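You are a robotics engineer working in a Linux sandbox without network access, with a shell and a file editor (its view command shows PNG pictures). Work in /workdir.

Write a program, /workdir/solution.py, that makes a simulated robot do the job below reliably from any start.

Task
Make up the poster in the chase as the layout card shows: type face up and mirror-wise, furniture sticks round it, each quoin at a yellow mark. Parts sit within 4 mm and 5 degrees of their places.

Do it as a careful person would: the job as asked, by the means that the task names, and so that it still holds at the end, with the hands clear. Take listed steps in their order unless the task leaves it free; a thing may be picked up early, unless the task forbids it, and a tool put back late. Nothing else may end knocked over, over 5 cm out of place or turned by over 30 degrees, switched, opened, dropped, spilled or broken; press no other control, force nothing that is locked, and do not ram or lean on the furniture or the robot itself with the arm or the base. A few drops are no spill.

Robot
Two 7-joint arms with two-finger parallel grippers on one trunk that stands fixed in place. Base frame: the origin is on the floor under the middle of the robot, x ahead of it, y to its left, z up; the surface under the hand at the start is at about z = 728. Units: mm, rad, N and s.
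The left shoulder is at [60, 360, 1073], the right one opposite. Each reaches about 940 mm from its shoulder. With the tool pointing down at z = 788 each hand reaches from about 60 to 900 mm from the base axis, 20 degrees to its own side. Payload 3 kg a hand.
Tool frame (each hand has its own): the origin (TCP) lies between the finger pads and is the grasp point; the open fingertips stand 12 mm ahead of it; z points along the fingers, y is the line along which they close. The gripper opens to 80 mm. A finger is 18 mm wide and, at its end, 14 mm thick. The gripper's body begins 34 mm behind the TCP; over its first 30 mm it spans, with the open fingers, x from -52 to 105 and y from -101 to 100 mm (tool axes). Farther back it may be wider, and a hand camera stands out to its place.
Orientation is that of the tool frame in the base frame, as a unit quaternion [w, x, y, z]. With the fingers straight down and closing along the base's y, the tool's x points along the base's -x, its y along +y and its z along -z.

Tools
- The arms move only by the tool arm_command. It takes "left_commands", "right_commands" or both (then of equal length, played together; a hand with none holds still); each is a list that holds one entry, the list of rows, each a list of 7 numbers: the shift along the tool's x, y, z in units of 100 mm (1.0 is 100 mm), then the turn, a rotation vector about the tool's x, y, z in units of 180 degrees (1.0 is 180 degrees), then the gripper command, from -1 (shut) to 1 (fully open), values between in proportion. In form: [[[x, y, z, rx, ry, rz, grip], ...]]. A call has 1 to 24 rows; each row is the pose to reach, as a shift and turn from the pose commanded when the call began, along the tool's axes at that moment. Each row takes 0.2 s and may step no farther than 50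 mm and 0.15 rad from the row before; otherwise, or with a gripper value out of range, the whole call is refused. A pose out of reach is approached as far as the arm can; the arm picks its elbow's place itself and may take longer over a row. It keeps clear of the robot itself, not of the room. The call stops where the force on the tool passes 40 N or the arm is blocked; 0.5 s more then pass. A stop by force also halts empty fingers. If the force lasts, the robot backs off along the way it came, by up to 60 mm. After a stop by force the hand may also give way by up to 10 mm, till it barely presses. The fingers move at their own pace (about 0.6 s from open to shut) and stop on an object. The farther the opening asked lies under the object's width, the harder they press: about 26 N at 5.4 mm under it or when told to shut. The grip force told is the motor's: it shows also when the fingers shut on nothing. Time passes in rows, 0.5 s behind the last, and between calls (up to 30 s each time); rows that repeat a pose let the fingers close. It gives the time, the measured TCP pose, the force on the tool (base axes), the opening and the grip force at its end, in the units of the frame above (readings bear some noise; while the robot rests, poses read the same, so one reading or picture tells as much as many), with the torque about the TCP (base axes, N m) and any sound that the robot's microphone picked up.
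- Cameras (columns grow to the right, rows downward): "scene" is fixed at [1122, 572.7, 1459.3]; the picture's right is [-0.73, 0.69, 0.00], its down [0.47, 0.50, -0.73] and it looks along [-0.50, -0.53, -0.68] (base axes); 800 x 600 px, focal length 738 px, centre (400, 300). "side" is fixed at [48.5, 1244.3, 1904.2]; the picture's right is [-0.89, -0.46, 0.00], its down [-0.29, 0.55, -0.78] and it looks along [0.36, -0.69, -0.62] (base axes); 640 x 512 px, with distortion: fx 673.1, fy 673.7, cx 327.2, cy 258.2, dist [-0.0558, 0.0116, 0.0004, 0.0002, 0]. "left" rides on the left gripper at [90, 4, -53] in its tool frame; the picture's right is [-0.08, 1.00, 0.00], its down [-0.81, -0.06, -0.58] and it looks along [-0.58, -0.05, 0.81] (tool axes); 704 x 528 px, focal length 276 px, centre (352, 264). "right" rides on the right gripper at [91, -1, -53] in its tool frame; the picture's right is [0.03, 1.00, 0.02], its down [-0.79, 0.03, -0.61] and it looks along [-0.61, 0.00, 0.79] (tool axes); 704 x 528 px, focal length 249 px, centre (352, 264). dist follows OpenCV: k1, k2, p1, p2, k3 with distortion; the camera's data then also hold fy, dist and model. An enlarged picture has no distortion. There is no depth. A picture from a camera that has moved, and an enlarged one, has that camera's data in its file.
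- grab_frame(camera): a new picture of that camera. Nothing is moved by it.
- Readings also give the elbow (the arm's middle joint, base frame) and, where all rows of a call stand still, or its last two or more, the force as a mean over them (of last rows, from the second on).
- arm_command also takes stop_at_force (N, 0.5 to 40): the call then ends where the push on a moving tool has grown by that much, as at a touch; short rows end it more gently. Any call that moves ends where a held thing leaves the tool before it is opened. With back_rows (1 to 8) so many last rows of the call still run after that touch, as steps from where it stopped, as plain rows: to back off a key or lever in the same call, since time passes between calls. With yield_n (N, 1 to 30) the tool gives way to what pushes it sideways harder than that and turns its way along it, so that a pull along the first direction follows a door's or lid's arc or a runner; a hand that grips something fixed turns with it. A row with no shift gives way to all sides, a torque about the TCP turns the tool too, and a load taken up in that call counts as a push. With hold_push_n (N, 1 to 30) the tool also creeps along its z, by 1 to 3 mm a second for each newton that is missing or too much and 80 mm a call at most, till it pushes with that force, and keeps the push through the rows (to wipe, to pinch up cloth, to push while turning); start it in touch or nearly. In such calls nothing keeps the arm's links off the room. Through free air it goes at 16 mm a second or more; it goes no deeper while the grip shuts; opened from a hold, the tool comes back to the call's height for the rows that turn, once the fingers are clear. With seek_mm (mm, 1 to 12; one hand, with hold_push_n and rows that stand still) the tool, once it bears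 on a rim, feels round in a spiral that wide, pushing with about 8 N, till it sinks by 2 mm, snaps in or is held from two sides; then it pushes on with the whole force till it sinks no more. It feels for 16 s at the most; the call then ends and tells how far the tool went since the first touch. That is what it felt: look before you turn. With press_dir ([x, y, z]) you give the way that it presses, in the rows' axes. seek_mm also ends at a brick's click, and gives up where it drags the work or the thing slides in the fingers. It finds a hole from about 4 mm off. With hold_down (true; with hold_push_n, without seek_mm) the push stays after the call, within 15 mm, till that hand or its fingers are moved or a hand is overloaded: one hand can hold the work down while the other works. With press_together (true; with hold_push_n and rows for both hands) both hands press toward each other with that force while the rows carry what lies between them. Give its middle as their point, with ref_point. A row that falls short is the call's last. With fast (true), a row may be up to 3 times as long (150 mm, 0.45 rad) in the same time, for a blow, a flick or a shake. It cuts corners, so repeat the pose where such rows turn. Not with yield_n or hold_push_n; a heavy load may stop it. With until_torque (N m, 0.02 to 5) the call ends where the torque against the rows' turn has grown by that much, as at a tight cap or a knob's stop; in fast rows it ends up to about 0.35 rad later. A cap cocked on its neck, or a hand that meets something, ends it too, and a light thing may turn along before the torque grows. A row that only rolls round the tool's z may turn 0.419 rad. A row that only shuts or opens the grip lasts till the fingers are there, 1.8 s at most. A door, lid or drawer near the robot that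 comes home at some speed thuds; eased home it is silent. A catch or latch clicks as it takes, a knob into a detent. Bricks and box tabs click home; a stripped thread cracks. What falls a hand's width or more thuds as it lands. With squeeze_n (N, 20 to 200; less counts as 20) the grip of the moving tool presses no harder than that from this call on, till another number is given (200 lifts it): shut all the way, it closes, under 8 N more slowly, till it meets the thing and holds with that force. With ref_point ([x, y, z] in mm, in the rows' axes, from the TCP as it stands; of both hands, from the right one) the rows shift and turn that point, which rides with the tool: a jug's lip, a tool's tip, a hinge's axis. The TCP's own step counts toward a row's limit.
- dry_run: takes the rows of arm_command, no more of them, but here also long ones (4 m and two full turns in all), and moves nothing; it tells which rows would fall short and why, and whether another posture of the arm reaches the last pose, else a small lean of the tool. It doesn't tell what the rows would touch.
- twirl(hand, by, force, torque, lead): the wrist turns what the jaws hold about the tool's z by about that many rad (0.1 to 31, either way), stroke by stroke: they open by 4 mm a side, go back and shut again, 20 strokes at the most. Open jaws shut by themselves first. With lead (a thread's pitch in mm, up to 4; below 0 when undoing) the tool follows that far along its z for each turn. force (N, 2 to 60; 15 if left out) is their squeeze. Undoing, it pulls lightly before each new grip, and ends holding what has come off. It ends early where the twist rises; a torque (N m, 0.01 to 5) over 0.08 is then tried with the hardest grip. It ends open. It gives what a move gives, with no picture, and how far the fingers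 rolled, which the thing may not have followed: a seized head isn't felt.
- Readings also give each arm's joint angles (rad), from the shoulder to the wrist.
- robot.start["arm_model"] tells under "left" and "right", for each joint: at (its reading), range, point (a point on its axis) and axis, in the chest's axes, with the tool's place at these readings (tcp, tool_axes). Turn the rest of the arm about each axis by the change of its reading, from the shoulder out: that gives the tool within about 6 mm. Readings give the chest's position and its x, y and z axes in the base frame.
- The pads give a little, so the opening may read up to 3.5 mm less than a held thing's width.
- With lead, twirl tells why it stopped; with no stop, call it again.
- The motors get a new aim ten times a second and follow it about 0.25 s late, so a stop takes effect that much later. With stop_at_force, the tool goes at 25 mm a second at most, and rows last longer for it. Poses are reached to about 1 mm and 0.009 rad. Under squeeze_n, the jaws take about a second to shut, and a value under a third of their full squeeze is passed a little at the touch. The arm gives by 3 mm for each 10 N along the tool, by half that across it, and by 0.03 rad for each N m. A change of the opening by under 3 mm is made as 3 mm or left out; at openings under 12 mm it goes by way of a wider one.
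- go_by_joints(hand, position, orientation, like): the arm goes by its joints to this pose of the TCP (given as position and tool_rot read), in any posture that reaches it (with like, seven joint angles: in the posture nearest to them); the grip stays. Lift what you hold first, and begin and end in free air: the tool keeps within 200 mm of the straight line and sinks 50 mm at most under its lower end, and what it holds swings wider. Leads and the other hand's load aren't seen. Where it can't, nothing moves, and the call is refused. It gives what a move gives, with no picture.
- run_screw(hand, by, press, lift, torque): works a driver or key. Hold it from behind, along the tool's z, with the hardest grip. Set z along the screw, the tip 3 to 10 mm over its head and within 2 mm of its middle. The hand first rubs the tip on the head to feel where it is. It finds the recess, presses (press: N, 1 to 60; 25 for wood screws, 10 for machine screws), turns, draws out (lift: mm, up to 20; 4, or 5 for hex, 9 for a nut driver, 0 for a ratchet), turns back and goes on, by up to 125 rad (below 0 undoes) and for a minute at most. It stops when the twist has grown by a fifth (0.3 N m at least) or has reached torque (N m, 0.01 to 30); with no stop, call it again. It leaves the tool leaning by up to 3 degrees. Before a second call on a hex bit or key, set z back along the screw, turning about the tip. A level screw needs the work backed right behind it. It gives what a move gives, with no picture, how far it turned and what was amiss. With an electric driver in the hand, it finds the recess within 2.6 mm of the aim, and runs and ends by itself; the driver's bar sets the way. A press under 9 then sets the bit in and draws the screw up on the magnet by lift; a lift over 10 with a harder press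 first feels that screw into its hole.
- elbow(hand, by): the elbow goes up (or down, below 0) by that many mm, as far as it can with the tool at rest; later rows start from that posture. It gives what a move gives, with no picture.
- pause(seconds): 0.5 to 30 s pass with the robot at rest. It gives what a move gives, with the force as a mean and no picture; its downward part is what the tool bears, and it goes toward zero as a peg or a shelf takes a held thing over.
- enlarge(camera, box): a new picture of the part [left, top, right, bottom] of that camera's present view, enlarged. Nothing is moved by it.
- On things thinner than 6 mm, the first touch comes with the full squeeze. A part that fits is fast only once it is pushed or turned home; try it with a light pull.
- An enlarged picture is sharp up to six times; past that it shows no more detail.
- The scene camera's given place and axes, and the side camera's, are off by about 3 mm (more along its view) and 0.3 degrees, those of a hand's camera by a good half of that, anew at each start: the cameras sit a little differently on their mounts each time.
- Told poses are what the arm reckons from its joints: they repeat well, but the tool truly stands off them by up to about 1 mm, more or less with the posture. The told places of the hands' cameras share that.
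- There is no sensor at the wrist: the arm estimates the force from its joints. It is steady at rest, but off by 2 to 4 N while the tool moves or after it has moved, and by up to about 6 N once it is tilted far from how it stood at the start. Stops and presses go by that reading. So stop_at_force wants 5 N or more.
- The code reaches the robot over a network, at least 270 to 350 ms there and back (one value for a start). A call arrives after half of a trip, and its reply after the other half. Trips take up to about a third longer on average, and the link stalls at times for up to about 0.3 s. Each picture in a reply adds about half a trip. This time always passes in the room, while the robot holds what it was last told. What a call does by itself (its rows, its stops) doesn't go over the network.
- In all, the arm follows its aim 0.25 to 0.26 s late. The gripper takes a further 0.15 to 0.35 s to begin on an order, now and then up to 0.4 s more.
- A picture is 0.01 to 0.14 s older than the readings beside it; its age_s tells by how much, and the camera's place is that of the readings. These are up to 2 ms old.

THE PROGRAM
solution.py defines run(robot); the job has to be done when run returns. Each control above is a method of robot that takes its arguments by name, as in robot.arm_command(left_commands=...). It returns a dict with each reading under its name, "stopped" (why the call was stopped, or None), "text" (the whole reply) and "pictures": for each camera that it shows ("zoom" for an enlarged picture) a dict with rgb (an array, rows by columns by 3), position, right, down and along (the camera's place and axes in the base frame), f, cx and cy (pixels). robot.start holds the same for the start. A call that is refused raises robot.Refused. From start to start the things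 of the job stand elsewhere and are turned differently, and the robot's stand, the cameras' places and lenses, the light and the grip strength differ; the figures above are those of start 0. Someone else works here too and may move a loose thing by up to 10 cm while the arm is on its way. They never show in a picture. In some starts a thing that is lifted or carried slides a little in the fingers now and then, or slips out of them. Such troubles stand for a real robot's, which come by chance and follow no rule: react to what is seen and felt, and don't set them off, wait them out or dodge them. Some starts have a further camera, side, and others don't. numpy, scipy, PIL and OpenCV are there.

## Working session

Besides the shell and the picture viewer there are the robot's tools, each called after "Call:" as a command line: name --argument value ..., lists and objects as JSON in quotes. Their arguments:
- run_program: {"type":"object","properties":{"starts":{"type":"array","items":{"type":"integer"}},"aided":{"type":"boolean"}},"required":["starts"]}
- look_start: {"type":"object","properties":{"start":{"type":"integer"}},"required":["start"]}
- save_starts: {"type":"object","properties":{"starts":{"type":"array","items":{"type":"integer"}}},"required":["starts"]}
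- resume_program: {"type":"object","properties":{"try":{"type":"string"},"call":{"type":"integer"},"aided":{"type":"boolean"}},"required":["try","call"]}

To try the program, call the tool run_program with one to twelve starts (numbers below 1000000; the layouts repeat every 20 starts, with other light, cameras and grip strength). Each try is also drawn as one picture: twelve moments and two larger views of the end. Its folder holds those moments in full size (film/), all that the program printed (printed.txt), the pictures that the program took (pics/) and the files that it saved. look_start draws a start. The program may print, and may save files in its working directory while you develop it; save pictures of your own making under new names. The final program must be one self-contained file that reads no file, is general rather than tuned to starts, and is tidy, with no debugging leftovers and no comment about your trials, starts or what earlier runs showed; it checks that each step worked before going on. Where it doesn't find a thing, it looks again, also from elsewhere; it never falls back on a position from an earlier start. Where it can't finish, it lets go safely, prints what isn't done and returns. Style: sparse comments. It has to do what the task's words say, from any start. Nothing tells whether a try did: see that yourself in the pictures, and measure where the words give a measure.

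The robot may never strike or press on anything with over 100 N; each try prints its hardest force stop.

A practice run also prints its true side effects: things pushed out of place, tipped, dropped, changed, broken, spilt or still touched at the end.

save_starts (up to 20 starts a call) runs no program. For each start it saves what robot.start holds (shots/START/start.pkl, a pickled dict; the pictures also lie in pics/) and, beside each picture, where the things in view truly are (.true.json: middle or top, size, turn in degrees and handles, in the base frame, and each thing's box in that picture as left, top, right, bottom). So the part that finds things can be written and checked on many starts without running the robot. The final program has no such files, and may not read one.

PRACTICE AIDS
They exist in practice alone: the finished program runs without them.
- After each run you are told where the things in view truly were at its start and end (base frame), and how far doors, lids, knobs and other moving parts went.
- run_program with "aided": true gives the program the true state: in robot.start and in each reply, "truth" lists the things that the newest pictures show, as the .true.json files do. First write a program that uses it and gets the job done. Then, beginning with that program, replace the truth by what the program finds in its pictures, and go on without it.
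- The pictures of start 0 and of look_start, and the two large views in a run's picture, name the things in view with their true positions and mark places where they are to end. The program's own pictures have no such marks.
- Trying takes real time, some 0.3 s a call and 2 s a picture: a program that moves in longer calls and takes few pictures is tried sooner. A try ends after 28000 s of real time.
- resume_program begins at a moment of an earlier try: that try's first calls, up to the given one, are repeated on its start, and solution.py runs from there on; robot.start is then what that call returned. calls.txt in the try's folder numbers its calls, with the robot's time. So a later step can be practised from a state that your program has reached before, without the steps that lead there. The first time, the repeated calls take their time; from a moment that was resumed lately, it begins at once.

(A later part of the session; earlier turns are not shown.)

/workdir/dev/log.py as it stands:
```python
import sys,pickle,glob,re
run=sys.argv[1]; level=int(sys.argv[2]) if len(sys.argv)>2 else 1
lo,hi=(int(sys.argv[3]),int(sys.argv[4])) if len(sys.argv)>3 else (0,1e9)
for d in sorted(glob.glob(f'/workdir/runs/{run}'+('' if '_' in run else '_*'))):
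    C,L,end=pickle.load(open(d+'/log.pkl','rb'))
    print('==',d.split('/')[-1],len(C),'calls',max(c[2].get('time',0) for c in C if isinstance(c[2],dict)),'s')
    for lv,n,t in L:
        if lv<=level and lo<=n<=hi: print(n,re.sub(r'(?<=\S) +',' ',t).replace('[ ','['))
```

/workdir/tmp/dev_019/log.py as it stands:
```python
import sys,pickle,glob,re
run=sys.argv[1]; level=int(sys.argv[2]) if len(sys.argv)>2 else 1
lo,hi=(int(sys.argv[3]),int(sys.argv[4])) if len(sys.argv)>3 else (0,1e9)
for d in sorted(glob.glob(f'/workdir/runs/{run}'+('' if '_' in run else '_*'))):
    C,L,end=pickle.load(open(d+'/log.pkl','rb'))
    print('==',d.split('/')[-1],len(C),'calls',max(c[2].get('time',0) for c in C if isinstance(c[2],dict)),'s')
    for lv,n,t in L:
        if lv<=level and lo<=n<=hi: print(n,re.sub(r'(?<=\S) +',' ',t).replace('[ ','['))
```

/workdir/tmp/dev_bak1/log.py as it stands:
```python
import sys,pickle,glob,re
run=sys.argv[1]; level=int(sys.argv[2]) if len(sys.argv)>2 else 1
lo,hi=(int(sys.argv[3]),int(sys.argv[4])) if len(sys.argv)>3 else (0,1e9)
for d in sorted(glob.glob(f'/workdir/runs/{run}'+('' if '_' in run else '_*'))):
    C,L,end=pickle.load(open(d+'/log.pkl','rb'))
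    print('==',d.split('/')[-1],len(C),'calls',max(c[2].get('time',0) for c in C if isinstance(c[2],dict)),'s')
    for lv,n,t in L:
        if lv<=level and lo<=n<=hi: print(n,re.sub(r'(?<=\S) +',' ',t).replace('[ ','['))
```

```bash
cd /workdir && cat dev/p3_arm.py dev/x_quoins.py dev/ds.py dev/ed.py dev/build.py tmp/q1.py
```

```text
# ---------------------------------------------------------------- the arms

DOWN = np.diag([-1.0, 1.0, -1.0])
UPPER_ARM, FOREARM, WRIST_OFFSET, WRIST_TO_TCP = 326.6, 392.8, 88.0, 207.0
TIP, FINGER_WIDE, FINGER_THICK = 12.2, 18.0, 14.5


def finger_boxes(opening):
    y = opening / 2
    tips = [Box.between([-FINGER_WIDE / 2, s * y, -7], [FINGER_WIDE / 2, s * (y + FINGER_THICK), TIP])
            for s in (-1, 1)]
    shanks = [Box(Pose([0, s * (y + 15), -16], rot(s * 0.52 * X)), [10.5, 5, 13]) for s in (-1, 1)]
    roots = [Box.between([-11, s * (y + 3), -42], [11, s * (y + 27), -26]) for s in (-1, 1)]
    return tips + shanks + roots


PALM = [Box.between([-24, -104, -125], [24, 104, -34]), Box.between([-55, -20, -90], [-24, 20, -38])]
HAND = PALM + [Box.between([-33, -104, -125], [33, 104, -60]), Box.between([30, -26, -100], [122, 26, -40]),
               Box.between([-65, -95, -290], [65, 95, -110])]


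def tool_pose(position, yaw, lean=(0, 0, 0)):
    return Pose(position, rot(lean) @ rot_z(yaw) @ DOWN)


def yaw_and_lean(tool):
    lean = turn_between(-Z, tool.R[:, 2])
    return Pose(R=rot(-lean) @ tool.R @ DOWN).yaw, lean


class Setback(Exception):
    """A step did not come out as planned."""


class Arm:
    def __init__(self, robot, name):
        self.robot, self.name, self.side = robot, name, 1 if name == "left" else -1
        self.shoulder = np.array([60, 360 * self.side, 1073])
        self.home = tool_pose([620, 490 * self.side, 1000], 0)
        self.read(robot.start)
        self.aim, self.readings, self.opening, self.cramped = self.pose, 1, 80, False
        picture = robot.start["pictures"][name]
        self.mount, self.correction, self.grey = self.pose.inv() @ camera_pose(picture), Pose(), np.ones(3)
        self.f, self.extent = picture["f"], np.array(picture["rgb"].shape[1::-1])
        self.load, self.hold, self.span, self.trail = None, None, 0, []

    def read(self, reply):
        turn = Rotation.from_quat(np.roll(reply[self.name + "_tool_rot"], -1))
        self.pose = Pose(reply[self.name + "_position"], turn.as_matrix())
        self.width, self.joints = reply[self.name + "_grip_width"], reply[self.name + "_joint angles"]

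    def posture(self, tool):
        """With the elbow up: the stretch to the wrist, the last joint's turn from mid-range, and the wrist's bend."""
        x, y, z = tool.R.T
        flange, elbow = tool.p - WRIST_TO_TCP * z - self.shoulder, np.zeros(3)
        for _ in range(3):
            out = unit(flange - elbow - (flange - elbow) @ z * z)
            wrist = flange - WRIST_OFFSET * out
            stretch, along = norm(wrist), unit(wrist)
            foot = (stretch ** 2 + UPPER_ARM ** 2 - FOREARM ** 2) / (2 * stretch)
            elbow = foot * along + np.sqrt(max(UPPER_ARM ** 2 - foot ** 2, 0)) * unit(Z - along[2] * along)
        roll = wrap(np.arctan2(-out @ y, -out @ x) + self.side * np.pi / 4)
        return stretch, roll, (flange - elbow) @ unit(flange - flange @ z * z) / FOREARM

    def reaches(self, tool):
        stretch, roll, bend = self.posture(tool)
        return 190 < stretch < 708 and abs(roll) < 2.72 and bend > 0.35 and self.side * tool.p[1] > -230

    def line(self, start, end, step, turn_step=0.13):
        """Poses along a straight way, turning the way round that the wrist allows."""
        (yaw, lean), (last_yaw, last_lean) = yaw_and_lean(start), yaw_and_lean(end)
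        before, after = (self.posture(tool)[1] + np.arctan2(*(tool.p - self.shoulder)[1::-1])
                         for tool in (start, end))
        turn = after - before + wrap(last_yaw - yaw - after + before)
        count = 1 + int(max(norm(end.p - start.p) / step, (abs(turn) + norm(last_lean - lean)) / turn_step))
        return [tool_pose(start.p + k * (end.p - start.p), yaw + k * turn, lean + k * (last_lean - lean))
                for k in np.arange(1, count + 1) / count]

    def play(self, poses, **options):
        """Runs the poses as rows; gives the reason if the robot stopped early."""
        for first in range(0, len(poses), 24):
            batch = poses[first:first + 24]
            steps = [self.aim.inv() @ pose for pose in batch]
            rows = [np.r_[step.p / 100, rotvec(step.R) / np.pi, self.opening / 40 - 1].tolist() for step in steps]
            reply = self.robot.arm_command(**{self.name + "_commands": [rows]}, **options)
            self.read(reply)
            # Rows count from the robot's own aim, which is not told: it is estimated from the readings.
            miss, twist = self.pose.p - batch[-1].p, rotvec(self.pose.R @ batch[-1].R.T)
            astray = norm(miss) > 2 or norm(twist) > 0.02
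            if astray or reply["stopped"]: LOG("   play", self.name, reply["stopped"] and reply["stopped"].split(":")[1][:45], miss, twist, level=1 if reply["stopped"] or norm(miss) > 4 else 2)  #DBG
            self.readings = 0 if reply["stopped"] else 1 if astray else min(self.readings + 1, 5)
            self.aim = batch[-1].moved(miss / max(self.readings, 1), twist / max(self.readings, 1))
            if reply["stopped"] or norm(miss) > 12 or norm(twist) > 0.1:
                self.cramped = not reply["stopped"]
                return reply["stopped"] or "the arm fell short"
            if astray and poses[first + 24:]:
                return self.play(self.line(self.aim, batch[-1], 10) + poses[first + 24:], **options)
        return None

    def move(self, *targets, step=45, **options):
        legs = zip([self.aim, *targets], targets)
        poses = [pose for start, end in legs for pose in self.line(start, end, step)]
        self.trail = [self.aim] + poses
        return self.play(poses + poses[-1:] if step > 10 else poses, **options)

    def go(self, *targets, step=45, **options):
        stopped = self.move(*targets, step=step, **options)
        if stopped or self.load and not self.holds():
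            raise Setback(stopped or "the part slipped")

    def wound_up(self):
        return abs(self.joints[0]) > 2.0 or self.joints[1] < -0.45

    def unwind(self):
        """Goes home by the joints, which brings the elbow back over the shoulder."""
        self.cramped, like = False, [-0.23, 0.15, 0.0, 2.06, 0.0, 0.93, -0.23]
        self.read(self.robot.go_by_joints(hand=self.name, position=self.home.p.tolist(),
                                          orientation=[0.0, 0.0, 1.0, 0.0], like=like))
        self.aim, self.readings = self.pose, 0

    def rebase(self):
        """Counts the next move from where the tool stands: going on the same way, friction keeps its offset."""
        self.aim = self.pose

    def feel(self, target, step=1.8):
        """Creeps to the target; true if something was met on the way."""
        stopped = self.move(target, step=step, stop_at_force=8)
        if self.load and not self.holds():
            raise Setback("the part slipped")
        return bool(stopped)

    def holds(self):
        return self.width > self.span - 4

    def grip(self, opening):
        self.opening = float(np.clip(opening, 0, 80))
        self.play([self.aim] * 3)

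    def clasp(self, width):
        self.span = width
        self.grip(width - 6)
        return -3.5 < self.width - width < 2

    def unload(self):
        self.load.leads, self.load = [tool @ self.hold for tool in [self.pose] + self.trail], None

    def boxes(self, tool, opening, margin):
        return ([box.grown(margin).at(tool) for box in finger_boxes(opening)]
                + [box.grown(3).at(tool) for box in HAND])

    def look(self, points):
        """A picture of as much of the points' surroundings as the hand's camera sees."""
        local = (self.pose @ self.mount).inv()(points)
        pixels = self.extent / 2 + self.f * local[:, :2] / np.maximum(local[:, 2:], 5)
        low, high = np.clip(pixels.min(0), 0, self.extent - 120), np.clip(pixels.max(0), 120, self.extent)
        box = [int(edge) for edge in (*low, *np.maximum(high, low + 120))]
        picture = self.robot.enlarge(camera=self.name, box=box)["pictures"]["zoom"]
        screens = [box.grown(1).at(self.pose) for box in finger_boxes(self.width) + PALM]
        return View(picture["rgb"], camera_pose(picture) @ self.correction, picture["f"],
                    [picture["cx"] - 0.5, picture["cy"] - 0.5], screens, self.grey)


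def camera_pose(picture):
    axes = np.transpose([picture["right"], picture["down"], picture["along"]])
    return Pose(picture["position"], rot(rotvec(axes)))



_S=[]
_look=Arm.look
def _lk(self,*a):
    v=_look(self,*a); P=lambda p:(p.p,p.R); _lk.last=v
    v.meta=lambda n=len(_CALLS)-1: dict(n=n,camera=P(v.camera),f=v.f,centre=v.centre,screens=[(P(b.pose),b.half) for b in v.screens],grey=v.grey); return v
Arm.look=_lk
_chores=Compositor.chores
Compositor.chores=lambda s:(c for c in _chores(s) if not(c[1]==s.fill and c[2].shape.kind=='quoin'))
_work=Compositor.work
def _w(s):
    _work(s); b=s.bench; rng=np.random.default_rng(int(b.table*100)); P=lambda p:p and (p.p.copy(),p.R.copy())
    qs=[p for p in b.parts if p.shape.kind=='quoin']; Q=SHAPES['quoin']
    def note(what,views,centre):
        _S.append(dict(what=what,chase=P(b.chase),card=P(b.card),table=b.table,ground=b.ground,parts=[(P(p.pose),None) for p in b.parts],views=[v.meta() for v in views],centre=centre))
        _pickle.dump(_S,open('samples.pkl','wb'))
    wd=s.withdraw
    def keep(arm,part):
        k=part.pose; wd(arm,part); v=_lk.last
        part.pose=fit(Q,k,[v],NEAR,FAR_REACH,b.screens_round(Q.box.at(k),part)); note('close',[v],part.pose.p)
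        for q in qs: q.pose=q.pose or q.leads[0]
    s.withdraw=keep
    def shoot(q):
        c=q.pose.p+[*rng.uniform(-50,50,2),0]; note('round',s.look_round(c,170,rng.choice([200,200,160,260])),c)
    def turn(q,target):
        Q.uprightness=lambda up:max((t@up)@target for t in Q.symmetries)
        arm,g=plan_aside(b,s.arms,q); s.pick(arm,q,g); s.lay_aside(arm); shoot(q)
    def put(q,slot):
        goal=b.chase@slot.packed@Pose(rng.choice([0,15,-15,35,-35])*X,with_on_top(np.round(q.pose.R[2])))
        _,arm,g,goal=plan_setting(b,s.arms,q,goal); s.pick(arm,q,g); s.set_down(arm,goal); shoot(q); shoot(q)
    def do(f,q,*a):
        if q.pose and not any(x.load for x in s.arms):
            k=q.pose
            if not s.attempt(f,q,*a):
                s.recover()
                if not q.pose and len(q.leads)==1: q.pose=k
    for target in (Y,-Z,Y):
        for q in qs: do(turn,q,target)
    for arm in s.arms: note('sweep',s.sweep(arm),None)
    for q,slot in zip(qs,s.slots[-2:]): do(put,q,slot)
    for arm in s.arms: s.attempt(s.park,arm)
Compositor.work=_w
import sys,os; sys.path.insert(0,'/workdir/dev'); sys.path.insert(0,'/workdir/tmp')
from vis import sheet, load
import glob, pickle, time
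def LOG(*a,level=1): print(*a)
for f in sorted(glob.glob('/workdir/dev/p[0-9]_*.py')): exec(compile(open(f).read(),f,'exec'))
np.set_printoptions(precision=2,suppress=True,linewidth=200)
from truth import truth
def kind(n):
    for k in ('wide','narrow','rule','quoin','star'):
        if k in n: return k
    return n[-1].upper()
def mkview(l,fix=None):
    c=l['cam']; tool=Pose(l['p'],l['R']); cam=Pose(c['position'],np.array([c['right'],c['down'],c['along']]).T)
    if fix is not None:
        cam=cam.moved(tool.R@fix[:3]+fix[6:9],tool.R@fix[3:6]); tool=tool.moved(fix[6:9])
    v=View(c['rgb'],cam,c['f'],[c['cx']-.5,c['cy']-.5],[b.grown(1).at(tool) for b in finger_boxes(l['width'])+PALM]); v.tool=tool
    return v
def tpose(t,z0=None):
    s=SHAPES[kind(t['name'])]
    return Pose([*t['centre'][:2],t['centre'][2] if z0 is None else z0+s.size[2]/2],rot_z(np.radians(t['yaw'])))
def draw(v,items,scale=1,screens=(),gamma=.7):
    im=cv2.resize((255*(v.rgb/255.)**gamma).astype(np.uint8),None,fx=scale,fy=scale,interpolation=cv2.INTER_CUBIC)
    for s,p in items:
        pts,ways,off,clear,pitch,sh=match_edges(s,p,v,1.0,screens)
        ok=clear*np.clip(2-np.abs(off)/np.hypot(.45,.6*pitch),0,1)
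        for q,o in zip(v.project(pts),ok): cv2.circle(im,tuple(int(x) for x in ((q+.5)*scale-.5)*16),20,(0,255,255) if o>.5 else (255,0,0),-1,cv2.LINE_AA,4)
    return im
RUNS=[0,1,2,3,4,5,6,7,9,10,11,12]
def calls(run):
    d=f'/workdir/runs/{run}'; C,L,end=pickle.load(open(d+'/log.pkl','rb'))
    files=sorted((f for f in glob.glob(d+'/pics/*.png') if '/000_' not in f),key=lambda f:int(os.path.basename(f).split('_')[0]))
    need=[(n,k,p) for n,c in enumerate(C) if n and isinstance(c[2],dict) for k,p in c[2]['pictures'].items()]
    for (n,k,p),f in zip(need[::-1],files[::-1]): p['file']=f
    for k,p in C[0][2]['pictures'].items(): p['file']=d+f'/pics/000_{k}.png'
    return C,L,end
def pic(C,n):
    p=list(C[n][2]['pictures'].values())[0]; return np.ascontiguousarray(cv2.imread(p['file'])[:,:,::-1])
class Done(BaseException): pass
class Replay:
    class Refused(Exception): pass
    def __init__(s,run,until=1e9):
        s.C,s.L,s.end=calls(run); s.n=0; s.until=until; s.start=s.get(0)
    def get(s,n):
        r=dict(s.C[n][2]); r['pictures']={k:dict(p,rgb=np.ascontiguousarray(cv2.imread(p['file'])[:,:,::-1])) for k,p in r['pictures'].items()}; return r
    def __getattr__(s,name):
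        def call(**kw):
            if s.n>=min(s.until,len(s.C)-1): raise Done('end')
            s.n+=1; c=s.C[s.n]
            if c[0]!=name or set(c[1])!=set(kw): raise Done(f'diverged at {s.n}: {name} vs {c[0]}')
            if isinstance(c[2],str): raise s.Refused(c[2])
            return s.get(s.n)
        return call
def replay(run,until=1e9,verbose=0,own=True):
    """runs the try's own solution.py (own) or the present parts; gives job, views by call number, namespace"""
    ns={}
    src=open(f'/workdir/runs/{run}/solution.py').read().split('# ======== development hook')[0] if own else ''.join(open(f).read() for f in sorted(glob.glob('/workdir/dev/p[0-9]_*.py')))
    exec(compile(src,'sol','exec'),ns); R=Replay(run,until); views={}
    ns['LOG']=lambda *a,level=1: level<=verbose and print(R.n,*a)
    look=ns['Arm'].look
    def keep(self,*a,**k): v=look(self,*a,**k); views[R.n]=v; [views.pop(m) for m in list(views) if m<R.n-40]; v.hand=self.name; v.truth=R.C[R.n][2].get('truth'); return v
    ns['Arm'].look=keep
    job=ns['Compositor'](R)
    try: job.work()
    except Done as e:
        if str(e)!='end': print(e)
    except ns['Setback'] as e: print('gave up',e)
    return job,views,ns
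def bright(im): return (255*(im/255.)**.7).astype(np.uint8)
def cases(pattern='*',what=None):
    for f in sorted(glob.glob(f'/workdir/tmp/set_{pattern}.pkl')):
        for d in pickle.load(open(f,'rb')):
            if what in (None,d['what']): yield d
def restore(d):
    Q=lambda p: p and Pose(*p)
    b=Bench(); b.chase,b.card,b.table,b.ground=Q(d['chase']),Q(d['card']),d['table'],d['ground']
    for p,(a,l) in zip(b.parts,d['parts']): p.pose,p.last_seen,p.leads=Q(a),Q(l),[Q(l)]*bool(l)
    views=[View(np.ascontiguousarray(cv2.imread(m['file'])[:,:,::-1]),Q(m['camera']),m['f'],m['centre'],[Box(Q(p),h) for p,h in m['screens']],m['grey']) for m in d['views']]
    return b,views,sum((m['truth'] or [] for m in d['views']),[])
def err(part,T):
    ts=[t for t in T if kind(t['name'])==part.shape.kind]
    if not ts or not part.pose: return None
    t=min(ts,key=lambda t:norm(np.array(t['centre'])-part.pose.p)); e=part.pose.p-t['centre']
    if part.shape.kind=='quoin' and norm(e)>30: return None
    yaw=np.degrees(np.arctan2(part.pose.R[1,0],part.pose.R[0,0]))-t['yaw']; m=180 if len(part.shape.symmetries)>1 else 360
    return e,(yaw+m/2)%m-m/2,t['tilt'],np.degrees(np.arccos(np.clip(part.pose.R[2,2],-1,1)))
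def sub(f,a,b):
    f=f if '/' in f else __import__('glob').glob(f'/workdir/dev/{f}_*.py')[0]
    s=open(f).read(); assert s.count(a)==1,(f,a,s.count(a)); open(f,'w').write(s.replace(a,b))
def between(f,a,b,new):
    f=f if '/' in f else __import__('glob').glob(f'/workdir/dev/{f}_*.py')[0]
    s=open(f).read(); assert s.count(a)==1,(f,a,s.count(a)); i=s.index(a); j=s.index(b,i+1); open(f,'w').write(s[:i]+new+s[j:])
import sys,glob
src=''.join(open(f).read() for f in sorted(glob.glob('/workdir/dev/p[0-9]_*.py')))
if 'final' in sys.argv: src=''.join(l for l in src.splitlines(True) if not l.rstrip().endswith('#DBG'))
else: src+=open('/workdir/dev/hook.py').read()+''.join(open(f).read() for f in sys.argv[1:])
open('/workdir/solution.py','w').write(src); compile(src,'s','exec'); print(len(src.splitlines()),'lines')
exec(open('dev/ds.py').read())
import json
LOG=lambda *a,**k:0
D=pickle.load(open('tmp/q0.pkl','rb')); Q=lambda p:p and Pose(*p)
fs=sorted(glob.glob('runs/030_start2215/pics/*_zoom.png'))
def bench():
    b=Bench(); b.chase,b.card,b.table,b.ground=Q(D['chase']),Q(D['card']),D['table'],D['ground']
    for p,a in zip(b.parts,D['parts']): p.pose=Q(a)
    return b
def V(i,hand=0):
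    j=json.load(open(fs[i][:-4]+'.json')); m,c,g,f=D['arms'][hand]; cam=camera_pose(j); tool=cam@Q(m).inv()
    return View(np.ascontiguousarray(cv2.imread(fs[i])[:,:,::-1]),cam@Q(c),j['f'],[j['cx']-.5,j['cy']-.5],[x.grown(1).at(tool) for x in finger_boxes(80)+PALM],g)
def hand(i):
    cam=camera_pose(json.load(open(fs[i][:-4]+'.json')))
    return int(np.argmin([abs((cam@Q(a[0]).inv()).R[:,1]-Y).sum() for a in D['arms']]))
def crop(v,s,p,scr=()):
    im=draw(v,[(s,p)],3,scr); u=(v.project(p.p)*3).astype(int); im=np.pad(im,((400,400),(400,400),(0,0)))
    u=np.clip(u,-200,np.array(im.shape[1::-1])-600)
    return cv2.resize(im[u[1]+250:u[1]+550,u[0]+200:u[0]+600],(280,210),interpolation=cv2.INTER_AREA)
if len(sys.argv)>1:
    rows=[]
    for i0,lead in ((65,[470,110]),(113,[450,60])):
        b=bench(); qs=sorted([p for p in b.parts if p.shape.kind=='quoin'],key=lambda p:-p.pose.p[1]); q=qs[0]; l=Pose([*lead,760],q.pose.R); q.pose=None
        if i0>100: qs[1].pose=None
        vs=[V(i,hand(i)) for i in range(i0,i0+3)]
        r=sorted(b.scan_tumbled(q,l,vs),key=lambda e:-e[0]); print(i0,q.pose and q.pose.p); shown=[]
        for bel,s,p in r:
            if any(norm(p.p-o.p)<3 and np.trace(p.R@o.R.T)>2.9 for x in shown for o in s.twins(x)): continue
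            shown.append(p); scr=b.screens_round(s.box.at(p),q)
            print('  %.2f'%bel,p.p,p.R[2],[round(support(s,p,[v],scr),2) for v in vs],[round(float(nut_seen(p,[v],scr)),1) for v in vs])
            if len(shown)>4: break
        rows.append(np.hstack([crop(v,s,p) for p in shown[:2] for v in vs]))
    cv2.imwrite('tmp/q1.png',np.vstack(rows)[:,:,::-1])
```

```bash
cd /workdir && for r in 2215 106 119; do echo == $r; python3 dev/log.py 033_start$r 1 | cut -c1-170 | tail -45; done
```

```text
== 2215
79 CHORE fill ['head stick'] 2
180    play left the held thing left the tool; the commanded [35.54 222.22 1. ] [0. 0.01 2.09]
180 SETBACK stopped in row 8 (left hand): the held thing left the tool; the commanded pose is now the 
181 CHORE hunt ['P'] 1
187    found 1 ('0.98', array([663.64, 439.86, 12.07]), array([-0., -0., 1.]))
187 CHORE inspect [] 1
193    refresh I [0.64 0.66] 0.38 [0.13 0.38 -0.05]
193 CHORE fill ['sort P'] 2
201    play left the held thing left the tool; the commanded [0.8 0.17 0.65] [0. -0. 0.]
201 SETBACK stopped in row 24 (left hand): the held thing left the tool; the commanded pose is now the
202 CHORE hunt ['P'] 1
208    found 1 ('0.87', array([659.1 , 132.34, 41.31]), array([0. , 0.01, 1. ]))
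208 CHORE inspect [] 2
214 CHORE fill ['sort P'] 3
314    play left the held thing left the tool; the commanded [-95.26 175.9 0.19] [-0. -0. 1.2]
314 SETBACK stopped in row 12 (left hand): the held thing left the tool; the commanded pose is now the
315 CHORE hunt ['A'] 1
321    found 1 ('0.98', array([489.79, 307.32, 12.22]), array([0., 0., 1.]))
321 CHORE inspect [] 3
327    refresh I [0.68 0.68] 0.45 [-0.19 -0.41 0.17]
327 CHORE fill ['sort A'] 2
403 open ['foot quoin', 'right quoin']
411    aside quoin [0. 0.91 0.41] [440. 0. 735.25]
420    refresh quoin [0.32 0.42] 0.91 [5.71 -3.04 -0.24]
435    aside quoin [0. 0.96 0.3 ] [420. 120. 734.67]
455    refresh quoin [0.1 0.09] 0.23 None
455 SETBACK the quoin has moved
464    aside quoin [0. 0.3 -0.96] [420. 180. 734.77]
482    refresh quoin [0.37 0.37] 0.51 None
482 SETBACK the quoin has moved
490    aside quoin [0. 0.91 -0.41] [420. 240. 735.25]
499    refresh quoin [0.31 0.61] 0.75 [0.04 4.64 -0.19]
526    refresh quoin [0.34 0.59] 0.56 [1.72 -1.38 -0.27]
534    hold 0.88 52 [5.93 0.2 -0.06] [-0.03 -5.17 0.39]
565    play left the force on the tool changed by as much as [0.61 -0.11 6.22] [-0.01 0. 0. ]
565    caught 0 [0.6 -0.18 6.22]
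570    play left the force on the tool changed by as much as [0.12 -0.41 6.24] [-0. 0. -0.]
570    caught 0.6 [0.08 -0.42 6.24]
575    play left the force on the tool changed by as much as [0.06 -0.32 6.39] [-0. -0. -0.]
575    caught -0.6 [0.07 -0.36 6.39]
580    play left the force on the tool changed by as much as [0.09 -0.73 6.46] [-0. -0. -0.]
580    caught 1.2 [0.1 -0.76 6.45]
585    play left the force on the tool changed by as much as [0.59 1.22 5.49] [0. 0. 0.]
585    caught -1.2 [0.56 1.22 5.49]
585 SETBACK the quoin does not go down
== 106
== 033_start106 535 calls 1148.9 s
31    play right the force on the tool changed by as much as [0.46 0.42 10.25] [0. 0. 0.]
32 calibrated right 727.20 3.25 [526.23 137.03 727.1 ] [0.08 0.07 -1.61] [-2.52 0.99 -0.75] 0.89 3
42    play left the force on the tool changed by as much as [0.44 -0.19 6.13] [0. 0. -0.]
43 calibrated left 726.40 -0.87 [525.75 136.64 726.27] [-1.73 0.5 -2.64] [0.1 1.67 -0.59] 0.88 3
68 CHORE lay_aside ['right'] 1
68    aside wide [0. 0. 1.] [420. 80. 728.27]
78 CHORE fill ['head stick'] 2
291    play right the held thing left the tool; the commanded [-0.08 0.17 -0.05] [-0. 0. -0.]
291 SETBACK stopped in row 3 (right hand): the held thing left the tool; the commanded pose is now the
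292 CHORE hunt ['S'] 1
298    found 1 ('0.96', array([398.33, -214.1 , 12.93]), array([0., 0., 1.]))
298 CHORE inspect [] 1
304 CHORE fill ['sort S'] 2
332    hold 0.92 42 [0.78 -0.2 3.12] [-0.12 7.29 -0.06]
359 open ['foot quoin', 'right quoin']
367    aside quoin [0. -0.96 0.3 ] [420. -40. 730.32]
376    refresh quoin [0.33 0.45] 0.68 None
392    aside quoin [0. -0.96 0.3 ] [440. 320. 730.32]
394    hold 0.81 46 [-2.18 0.07 1.64] [0.08 2.93 -0.14]
401    refresh quoin [0.39 0.43] 0.83 [-4.16 -2.4 -0.47]
416    aside quoin [0. -0.3 -0.96] [420. 20. 730.42]
441    aside quoin [0. -0.3 -0.96] [440. 260. 730.42]
464    aside quoin [0. 0.91 -0.41] [420. 80. 730.9]
473    refresh quoin [0.32 0.36] 0.69 [-0.07 7.64 -0.08]
473    refresh narrow [0.65 0.48] 0.64 [-1.27 -0.89 0.09]
487    aside quoin [0. 0.96 -0.3 ] [420. 200. 730.32]
489    hold 0.88 46 [-2.03 0.03 2.6 ] [0.12 5.18 -0.29]
523    refresh quoin [0.27 0.57] 0.59 [0.41 3.15 0.03]
530    hold 0.90 52 [6.2 -0.06 -0.35] [-0.31 -4.26 0.42]
530 SETBACK no way in for the quoin
== 119
== 033_start119 550 calls 1172.2 s
31    play right the force on the tool changed by as much as [1.32 -0.24 10.12] [0. 0. 0.]
32 calibrated right 741.30 3.12 [451.49 56.55 741.21] [1.06 -1.88 -2.97] [3.33 0.72 1.09] 0.86 3
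42    play left the force on the tool passed its limit at 40 [-0.27 -0.33 6.6 ] [0. -0. -0.]
43 calibrated left 741.00 -0.40 [451.45 56.03 740.9 ] [-2.58 1.14 1.69] [0.9 -1.06 0.2 ] 0.87 3
46    refresh wide [0. 0.] -0.04 None
46 SETBACK the wide has moved
47 CHORE hunt ['wide'] 1
53    found 1 ('1.03', array([461.49, -195.68, 9.22]), array([-0., 0., -1.]))
53 CHORE inspect [] 1
59 CHORE fill ['left stick'] 2
338 CHORE nudge ['foot stick', 'narrow'] 1
342    slide narrow [2.05 1.06 0. ] press 0 short -0.5 [0.16 -0.31 0. ]
346    refresh rule [0.69 0.58] 0.67 [0.42 -0.01 0.33]
346    refresh T [0.63 0.61] 0.58 [0.28 0.54 -0.02]
346    refresh N [0.71 0.66] 0.52 [0.48 -0.04 0.19]
346    refresh I [0.72 0.64] 0.57 [-0.58 -0.26 -0.06]
346    refresh P [0.71 0.71] 0.68 [0.27 -0.06 0.1 ]
346 CHORE inspect [] 2
353 open ['foot quoin', 'right quoin']
361    aside quoin [0. 0.96 0.3 ] [460. 240. 744.95]
384    aside quoin [0. -0.91 0.41] [720. 120. 745.52]
393    refresh quoin [0.51 0.71] 0.63 [0.53 2.55 -0.42]
407    aside quoin [0. 0.3 -0.96] [460. 180. 745.05]
425    play right None [3.81 -1.06 -1.71] [-0. 0. -0.01]
426 SETBACK no room for the fingers at the quoin
435    aside quoin [0. 0.96 -0.3 ] [520. 200. 744.95]
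438    hold 0.76 42 [-3.31 0.01 2.22] [-0.02 -1. 0.12]
458    aside quoin [0. -1. 0.] [720. 60. 742.9]
```

```bash
cd /workdir && cat dev/p5_plan.py
```

```text
# ---------------------------------------------------------------- planning

class Grasp:
    """The tool's pose in a part's frame: as it closes, and once the pads have squared the part."""

    def __init__(self, cost, width, tool, skew):
        self.cost, self.width, self.tool = cost, width, tool
        self.approach = tool @ Pose(R=rot(skew * X))

    def resembles(self, other):
        return norm(self.tool.p - other.tool.p) < 5 and np.trace(self.approach.R @ other.approach.R.T) > 2.9


@functools.cache
def pinches(shape, across, top, top_sign):
    size, along, found = shape.size, 3 - across - top, []
    z, long = -top_sign * np.eye(3)[top], size[along] == MEASURE
    offsets = [offset for offset in ((0, 20, -20, 38, -38, 55, -55) if long else (0, 3, -3, 8, -8, 15, -15))
               if abs(offset) < size[along] / 2 - 3]
    depths = (9, 7.5, 6.3, 13) if size[top] > 20 else (9, 7, 4.5)
    for sign, offset, depth, lean, skew in itertools.product(
            (1, -1), offsets, depths, (0, 0.2, -0.2, 0.42, -0.42, 0.7, 0.87), (0, 0.26, -0.26)):
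        y = sign * np.eye(3)[across]
        pad = Pose(offset * np.eye(3)[along] + z * (depth - size[top] / 2), np.c_[np.cross(y, z), y, z])
        out_of_sight = size[along] / 2 - pad.p @ pad.R[:, 0] > 85
        cost = (abs(offset) * (0.12 if long else 0.5) + 0.87 * max(9 - depth, 0) ** 1.3 + 0.2 * max(depth - 9, 0)
                + 25 * abs(lean) + 80 * abs(skew) + 2 * out_of_sight)
        if depth - abs(skew) * size[across] / 2 > 3.6:
            found.append(Grasp(cost, size[across], pad @ Pose(R=rot(lean * Y)) @ Pose(-TIP * Z), skew))
    return found


def grasps(part):
    """Ways to pinch the part from above, the plainest first; those that failed on it come later."""
    up, found = part.pose.R[2], []
    for across, top in itertools.permutations(range(3), 2):
        if part.shape.size[across] < 60 and abs(up[top]) > 0.55:
            found += [(grasp.cost + 25 * sum(map(grasp.resembles, part.failed)), grasp)
                      for grasp in pinches(part.shape, across, top, np.sign(up[top]))]
    return sorted(found, key=lambda entry: entry[0])


def opening_for(arm, part, grasp, obstacles, margin=1.2):
    """The opening at which the hand gets to this grasp untouched, or None."""
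    tool = part.pose @ grasp.approach
    if arm.reaches(tool):
        for opening in (grasp.width + 10, grasp.width + 5):
            boxes = arm.boxes(tool, opening, margin) + arm.boxes(tool, grasp.width, margin / 2)[:2]
            if standoff(boxes, obstacles, -tool.R[:, 2]) < 0:
                return opening
    return None


def entry_for(shape, goal, standing, wanted=2):
    """The pose beside the goal at which a part goes down most clear of its neighbours, and that clearance."""
    steps = np.arange(-5, 5.1, 0.25)
    shifts = np.array(list(itertools.product(steps, steps, [0]))) @ rot_z(goal.yaw).T
    box = shape.box.at(goal)
    near = [other for other in standing if clearance([box], [other]) < 10]
    if not near:
        return goal, 10.0
    gaps = clearance([box], near, shifts)
    best = np.argmax(np.minimum(gaps, wanted) - 0.1 * norm(shifts))
    return goal.moved(shifts[best]), gaps[best]


def release_height(arm, tool, width, entry, goal, obstacles, margin=1.0):
    """How far over the goal a part must be let go, for the fingers to stay above its neighbours."""
    boxes = arm.boxes(entry @ tool, width, margin) + arm.boxes(goal @ tool, width + 4, margin)
    return max(standoff(boxes, obstacles), 0.3)


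def dipped(arm, tool, width, goal, obstacles):
    """The goal tilted so that a stick held at one end is let go with the other on the bed."""
    offset = tool(TIP * Z)[0]
    if abs(offset) < 30:
        return goal
    slope = release_height(arm, tool, width, goal, goal, obstacles) / (abs(offset) + (MEASURE - FINGER_WIDE) / 2)
    rise = np.sign(offset) * slope * goal.R[:, 0]
    tilted = goal.moved(-FURNITURE_HIGH / 2 * rise, np.cross(rise, Z))
    far_end = release_height(arm, tool, width, tilted, tilted, obstacles) - slope * MEASURE / 2
    return tilted if far_end > -1 else goal


def shortfall(bench, slot):
    """How far toward the foot a part must be set down from its slot, for the hand to stay off the card."""
    goal, card = (bench.chase @ slot.packed).moved(10 * Z), [CARD.screens[0].at(bench.card)]
    tools = [goal @ grasp.tool for across in (0, 1) if slot.shape.size[across] < 60
             for grasp in pinches(slot.shape, across, 2, 1) if not grasp.cost]
    return max(min(standoff([box.grown(7).at(tool) for box in HAND], card, -bench.chase.R @ Y) for tool in tools), 0)


def plan_setting(bench, arms, part, goal):
    """The cheapest (cost, arm, grasp, goal) that takes the part straight to its place, or None."""
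    obstacles, best = bench.obstacles(part), None
    shift = entry_for(part.shape, goal, bench.standing(part))[0].p - goal.p
    for cost, grasp in grasps(part):
        if cost > min(best[0] if best else 24, 24):
            break
        for arm, twin in itertools.product(arms, part.shape.twins(goal)):
            tool = twin @ grasp.tool
            opening = tool.R[2, 2] < -0.95 and arm.reaches(tool) and opening_for(arm, part, grasp, obstacles)
            if opening:
                rest = dipped(arm, grasp.tool, grasp.width, twin, obstacles)
                heights = [release_height(arm, grasp.tool, grasp.width, rest.moved(shift), rest, obstacles, margin)
                           for margin in (1.0, 1.8, 2.8)]
                # A narrow stick that falls far may bounce onto its side.
                bounce = 1.2 * max(heights[0] - 7.7, 0) * (part.shape.kind == "narrow")
                total = (cost + np.mean(heights) + bounce + 0.01 * norm(part.pose.p - arm.shoulder)
                         + 0.4 * (grasp.width + 10 - opening))
                if heights[0] < 18 and (not best or total < best[0]):
                    best = total, arm, grasp, twin
    return best


def resting(bench, shape, up, spot=(500, 0), yaw=0):
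    return Pose([*spot, bench.table + np.abs(up) @ shape.size / 2], rot_z(yaw) @ with_on_top(up))


def attitude_for(bench, arm, shape, tool, width):
    """The best (cost, up) for laying down a part so held. It may be let go tilted, to settle by itself."""
    options = []
    for face, tilt in itertools.product([*np.eye(3), *-np.eye(3)], (0, 0.15, 0.3, 0.42)):
        up = rot(tilt * unit(np.cross(tool.R[:, 2], face))) @ face
        if abs(face @ tool.R[:, 1]) < 0.3 and up @ tool.R[:, 2] < -0.55:
            options.append((300 * (1 - shape.uprightness(face)) + 60 * tilt, up))
    for cost, up in sorted(options, key=lambda option: option[0]):
        if standoff(arm.boxes(resting(bench, shape, up) @ tool, width, 1), bench.floors()[:1]) < 0:
            return cost, up
    return np.inf, -tool.R[:, 2]


def free_spots(bench, part, near):
    """Places on the table that are clear of all other things, the handiest first."""
    spots = np.array([(x, y, 0) for x in range(420, 780, 20) for y in range(-460, 461, 20)
                      if cv2.pointPolygonTest(bench.ground, (x, y), True) > 15], float)
    room = clearance([Box(Pose((bench.table + 10) * Z), [1, 1, 40])], bench.standing(part), spots)
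    cost = norm((spots - near)[:, :2]) + 0.5 * norm(spots - [520, 0, 0]) - 4 * np.minimum(room, 80)
    cost += sum(200 * (norm(spots[:, :2] - used) < 50) for used in part.spots)
    return [spots[k, :2] for k in np.argsort(cost) if room[k] > 24]


def righting_grasps(bench, arm, part):
    """The grasps with which a toppled part can be laid down again a quarter turn nearer to face up."""
    limit = 300 * (0.5 - part.shape.uprightness(part.pose.R[2]))
    return [grasp for _, grasp in grasps(part)
            if limit > 0 and attitude_for(bench, arm, part.shape, grasp.tool, grasp.width)[0] < limit]


def spot_for(bench, arms, arm, part, tool, width, up, near):
    """Where to lay down the part so held: with room all round, and if possible where it is easy to take up again."""
    def handy(pose, hands):
        laid.pose = bench.settled(part.shape, pose)
        onward = (opening_for(other, laid, grasp, widened) for grasp in righting for other in arms)
        return all(any(other.reaches(hand) for other in arms) for hand in hands) and (not righting or any(onward))

    obstacles, spots, laid = bench.obstacles(part)[1:], free_spots(bench, part, near.p), Part(part.shape.kind)
    laid.pose = bench.settled(part.shape, resting(bench, part.shape, up))
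    righting, widened = righting_grasps(bench, arm, laid), bench.floors()[:1] + [box.grown(5) for box in obstacles]
    for room, spot in itertools.product((24, 10, 6), spots):
        poses = [resting(bench, part.shape, up, spot, yaw) for yaw in np.arange(12) * np.pi / 6]
        for pose in sorted(poses, key=lambda pose: -np.trace(pose.R @ near.R.T)):
            box = part.shape.box.at(pose)
            if (arm.reaches(pose @ tool) and standoff([box.grown(room)], obstacles) < 0
                    and all(cv2.pointPolygonTest(bench.ground, corner[:2], True) > -10 for corner in box.corners())):
                again = [tool_pose(pose.p + 12 * Z, yaw_and_lean(pose @ tool)[0] + half) for half in (0, np.pi)]
                if (all(standoff(arm.boxes(hand, width + 10, 3), obstacles) < 0 for hand in [pose @ tool] + again)
                        and (room < 10 or handy(pose, again))):
                    return pose
    return None


def plan_aside(bench, arms, part):
    """An (arm, grasp) that brings the part onto free ground, turned as near face up as one move can."""
    obstacles, options = bench.obstacles(part), []
    for cost, grasp in grasps(part):
        if len(options) > 5 and cost > sorted(option[0] for option in options)[5]:
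            break
        able = [arm for arm in arms if opening_for(arm, part, grasp, obstacles)]
        if able:
            more, up = attitude_for(bench, able[0], part.shape, grasp.tool, grasp.width)
            options += [(cost + more + 0.01 * norm(part.pose.p - arm.shoulder), arm, grasp, up)
                        for arm in able if more < np.inf]
    for _, arm, grasp, up in sorted(options, key=lambda option: option[0])[:6]:
        if spot_for(bench, arms, arm, part, grasp.tool, grasp.width, up, part.pose):
            return arm, grasp
    return None


def plan_handover(bench, arms, part):
    """For a stick on its side: (giver, grasp, pose in the air, taker, grasp) that gives it a quarter roll."""
    def at_end(grasp):
        return grasp.tool.p @ grasp.tool.R[:, 0] > 50 and abs(grasp.tool.R[0, 0]) > 0.999

    obstacles, spots = bench.obstacles(part), free_spots(bench, part, part.pose.p)
    seconds = [grasp for sign in (1, -1) if part.shape.uprightness(sign * Z) > 0
               for grasp in pinches(part.shape, 1, 2, sign) if at_end(grasp) and grasp.cost < 7]
    for (_, first), (giver, taker) in itertools.product(grasps(part), (arms, arms[::-1])):
        if not at_end(first) or abs(first.tool.R[2, 2]) > 0.1 or not opening_for(giver, part, first, obstacles):
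            continue
        fitting = [second for second in seconds if second.tool.R[:, 0] @ first.tool.R[:, 0] < 0]
        for spot, second, yaw in itertools.product(spots + [(480, 0)], fitting, np.arange(8) * np.pi / 4):
            up = -unit(first.tool.R[:, 2] + second.tool.R[:, 2])
            pose = Pose([*spot, bench.table + 90], rot_z(yaw) @ with_on_top(up))
            gives, takes = pose @ first.tool, pose @ second.tool
            if (giver.side * (gives(-WRIST_TO_TCP * Z) - takes(-WRIST_TO_TCP * Z))[1] > 270 and giver.reaches(gives)
                    and taker.reaches(takes) and taker.reaches(takes @ Pose(-100 * Z))
                    and standoff(giver.boxes(gives, 40, 3) + taker.boxes(takes, 80, 3), obstacles) < -5):
                return giver, first, pose, taker, second
    return None


def heading(box):
    return np.arctan2(*max(box.pose.R.T * box.half[:, None], key=lambda axis: norm(axis[:2]))[1::-1])


def plan_push(bench, arms, part, shift):
    """A (goal, arm, path, press) with which the shut fingers push the part by `shift`; they lean into narrow gaps."""
    obstacles, way, body = bench.obstacles(part), unit(shift), part.shape.blocks[0].at(part.pose)
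    face = body.pose(body.half * min([*np.eye(3), *-np.eye(3)], key=lambda normal: way @ body.pose.R @ normal))
    bottom, top = face[2] + np.array([-1, 1]) / np.abs(body.pose.R[2] / body.half).max()
    levels = sorted(max(top - depth, bottom + 2.5) for depth in (12, 8, 4.5, 2.5))
    leans = (0, -0.35, 0.35, -0.7, 0.7)
    for level, lean, offset, quarter, arm in itertools.product(levels, leans, (0, 7, -7), (2, 0, 1, 3), arms):
        yaw = np.arctan2(way[1], way[0]) + quarter * np.pi / 2
        first = tool_pose(part.pose.p + offset * np.cross(Z, way), yaw, lean * rot_z(yaw) @ Y)
        first = first.moved((level - arm.boxes(first, 0, 0)[0].corners()[:, 2].min()) * Z)
        touch = first.moved(-way * standoff(arm.boxes(first, 0, 0)[:2], [part.box], -way))
        first, last = touch.moved(-1.5 * way), touch.moved(shift)
        if (arm.reaches(first) and arm.reaches(last)
                and standoff(arm.boxes(first, 0, 0.8) + arm.boxes(last.moved(-2.5 * way), 0, 0.8), obstacles) < 0):
            return part.pose.moved(shift), arm, [first, last, last, last.moved(-4 * way)], 0
    return None


def plan_draw(bench, arms, part, shift):
    """Like plan_push, but the fingertips draw the part by its top, as far as friction lets them."""
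    obstacles, options = bench.obstacles(part), []
    for arm, quarter, offset in itertools.product(arms, range(4), (0, 3, -3, 6, -6, 9, -9, 11, -11)):
        yaw = heading(part.box) + quarter * np.pi / 2
        first = tool_pose(part.pose.p + rot_z(yaw) @ X * offset, yaw)
        first = first.moved(standoff(arm.boxes(first, 0, 0)[:2], [part.box]) * Z)
        last = first.moved(shift + unit(shift))
        if arm.reaches(first) and arm.reaches(last):
            blocked = standoff(arm.boxes(first, 0, 0.8) + arm.boxes(last, 0, 0.8), obstacles)
            cost = abs(offset) + 4 * max(blocked, -2) - 2 * (quarter % 2) + 0.01 * norm(first.p - arm.shoulder)
            options += [(cost, part.pose.moved(shift), arm, [first, first, last, last], 3.2)] * int(blocked < 2)
    return min(options, key=lambda option: option[0])[1:] if options else None


def plan_freeing(bench, arms, part):
    """The shortest push, or else draw, that gives the fingers room at the part; or a push off what it leans on."""
    obstacles, moved, options = bench.obstacles(part), Part(part.shape.kind), []
    plain = [grasp for cost, grasp in grasps(part) if cost < 9]
    downhill = Z if bench.lies_flat(part) else part.pose.R @ bench.settled(part.shape, part.pose).R[2]
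    for distance, eighth in itertools.product((10, 18, 29, 38, 52, 70, 95), (0, 4, 2, 6, 1, 3, 5, 7)):
        shift = rot_z(heading(part.box) + eighth * np.pi / 4) @ X * distance
        way = np.outer(np.linspace(0.1, 1, 10), shift + max(-downhill @ shift, 0) * Z)
        moved.pose = part.pose.moved(way[-1] - 3 * unit(shift))
        if part.resisted(shift) or clearance([part.box], obstacles, way).min() < -1.5:
            continue
        if any(opening_for(arm, moved, grasp, obstacles) for arm in arms for grasp in plain):
            if eighth % 2 == 0 and (plan := plan_push(bench, arms, part, shift)):
                return plan
            options.append((0, plan_draw, shift))
        elif eighth % 2 == 0 and downhill @ unit(shift) > 0.08:
            options.append((1, plan_push, shift))
    plans = (plan(bench, arms, part, shift) for _, plan, shift in sorted(options, key=lambda option: option[0]))
    return next(filter(None, plans), None)
```

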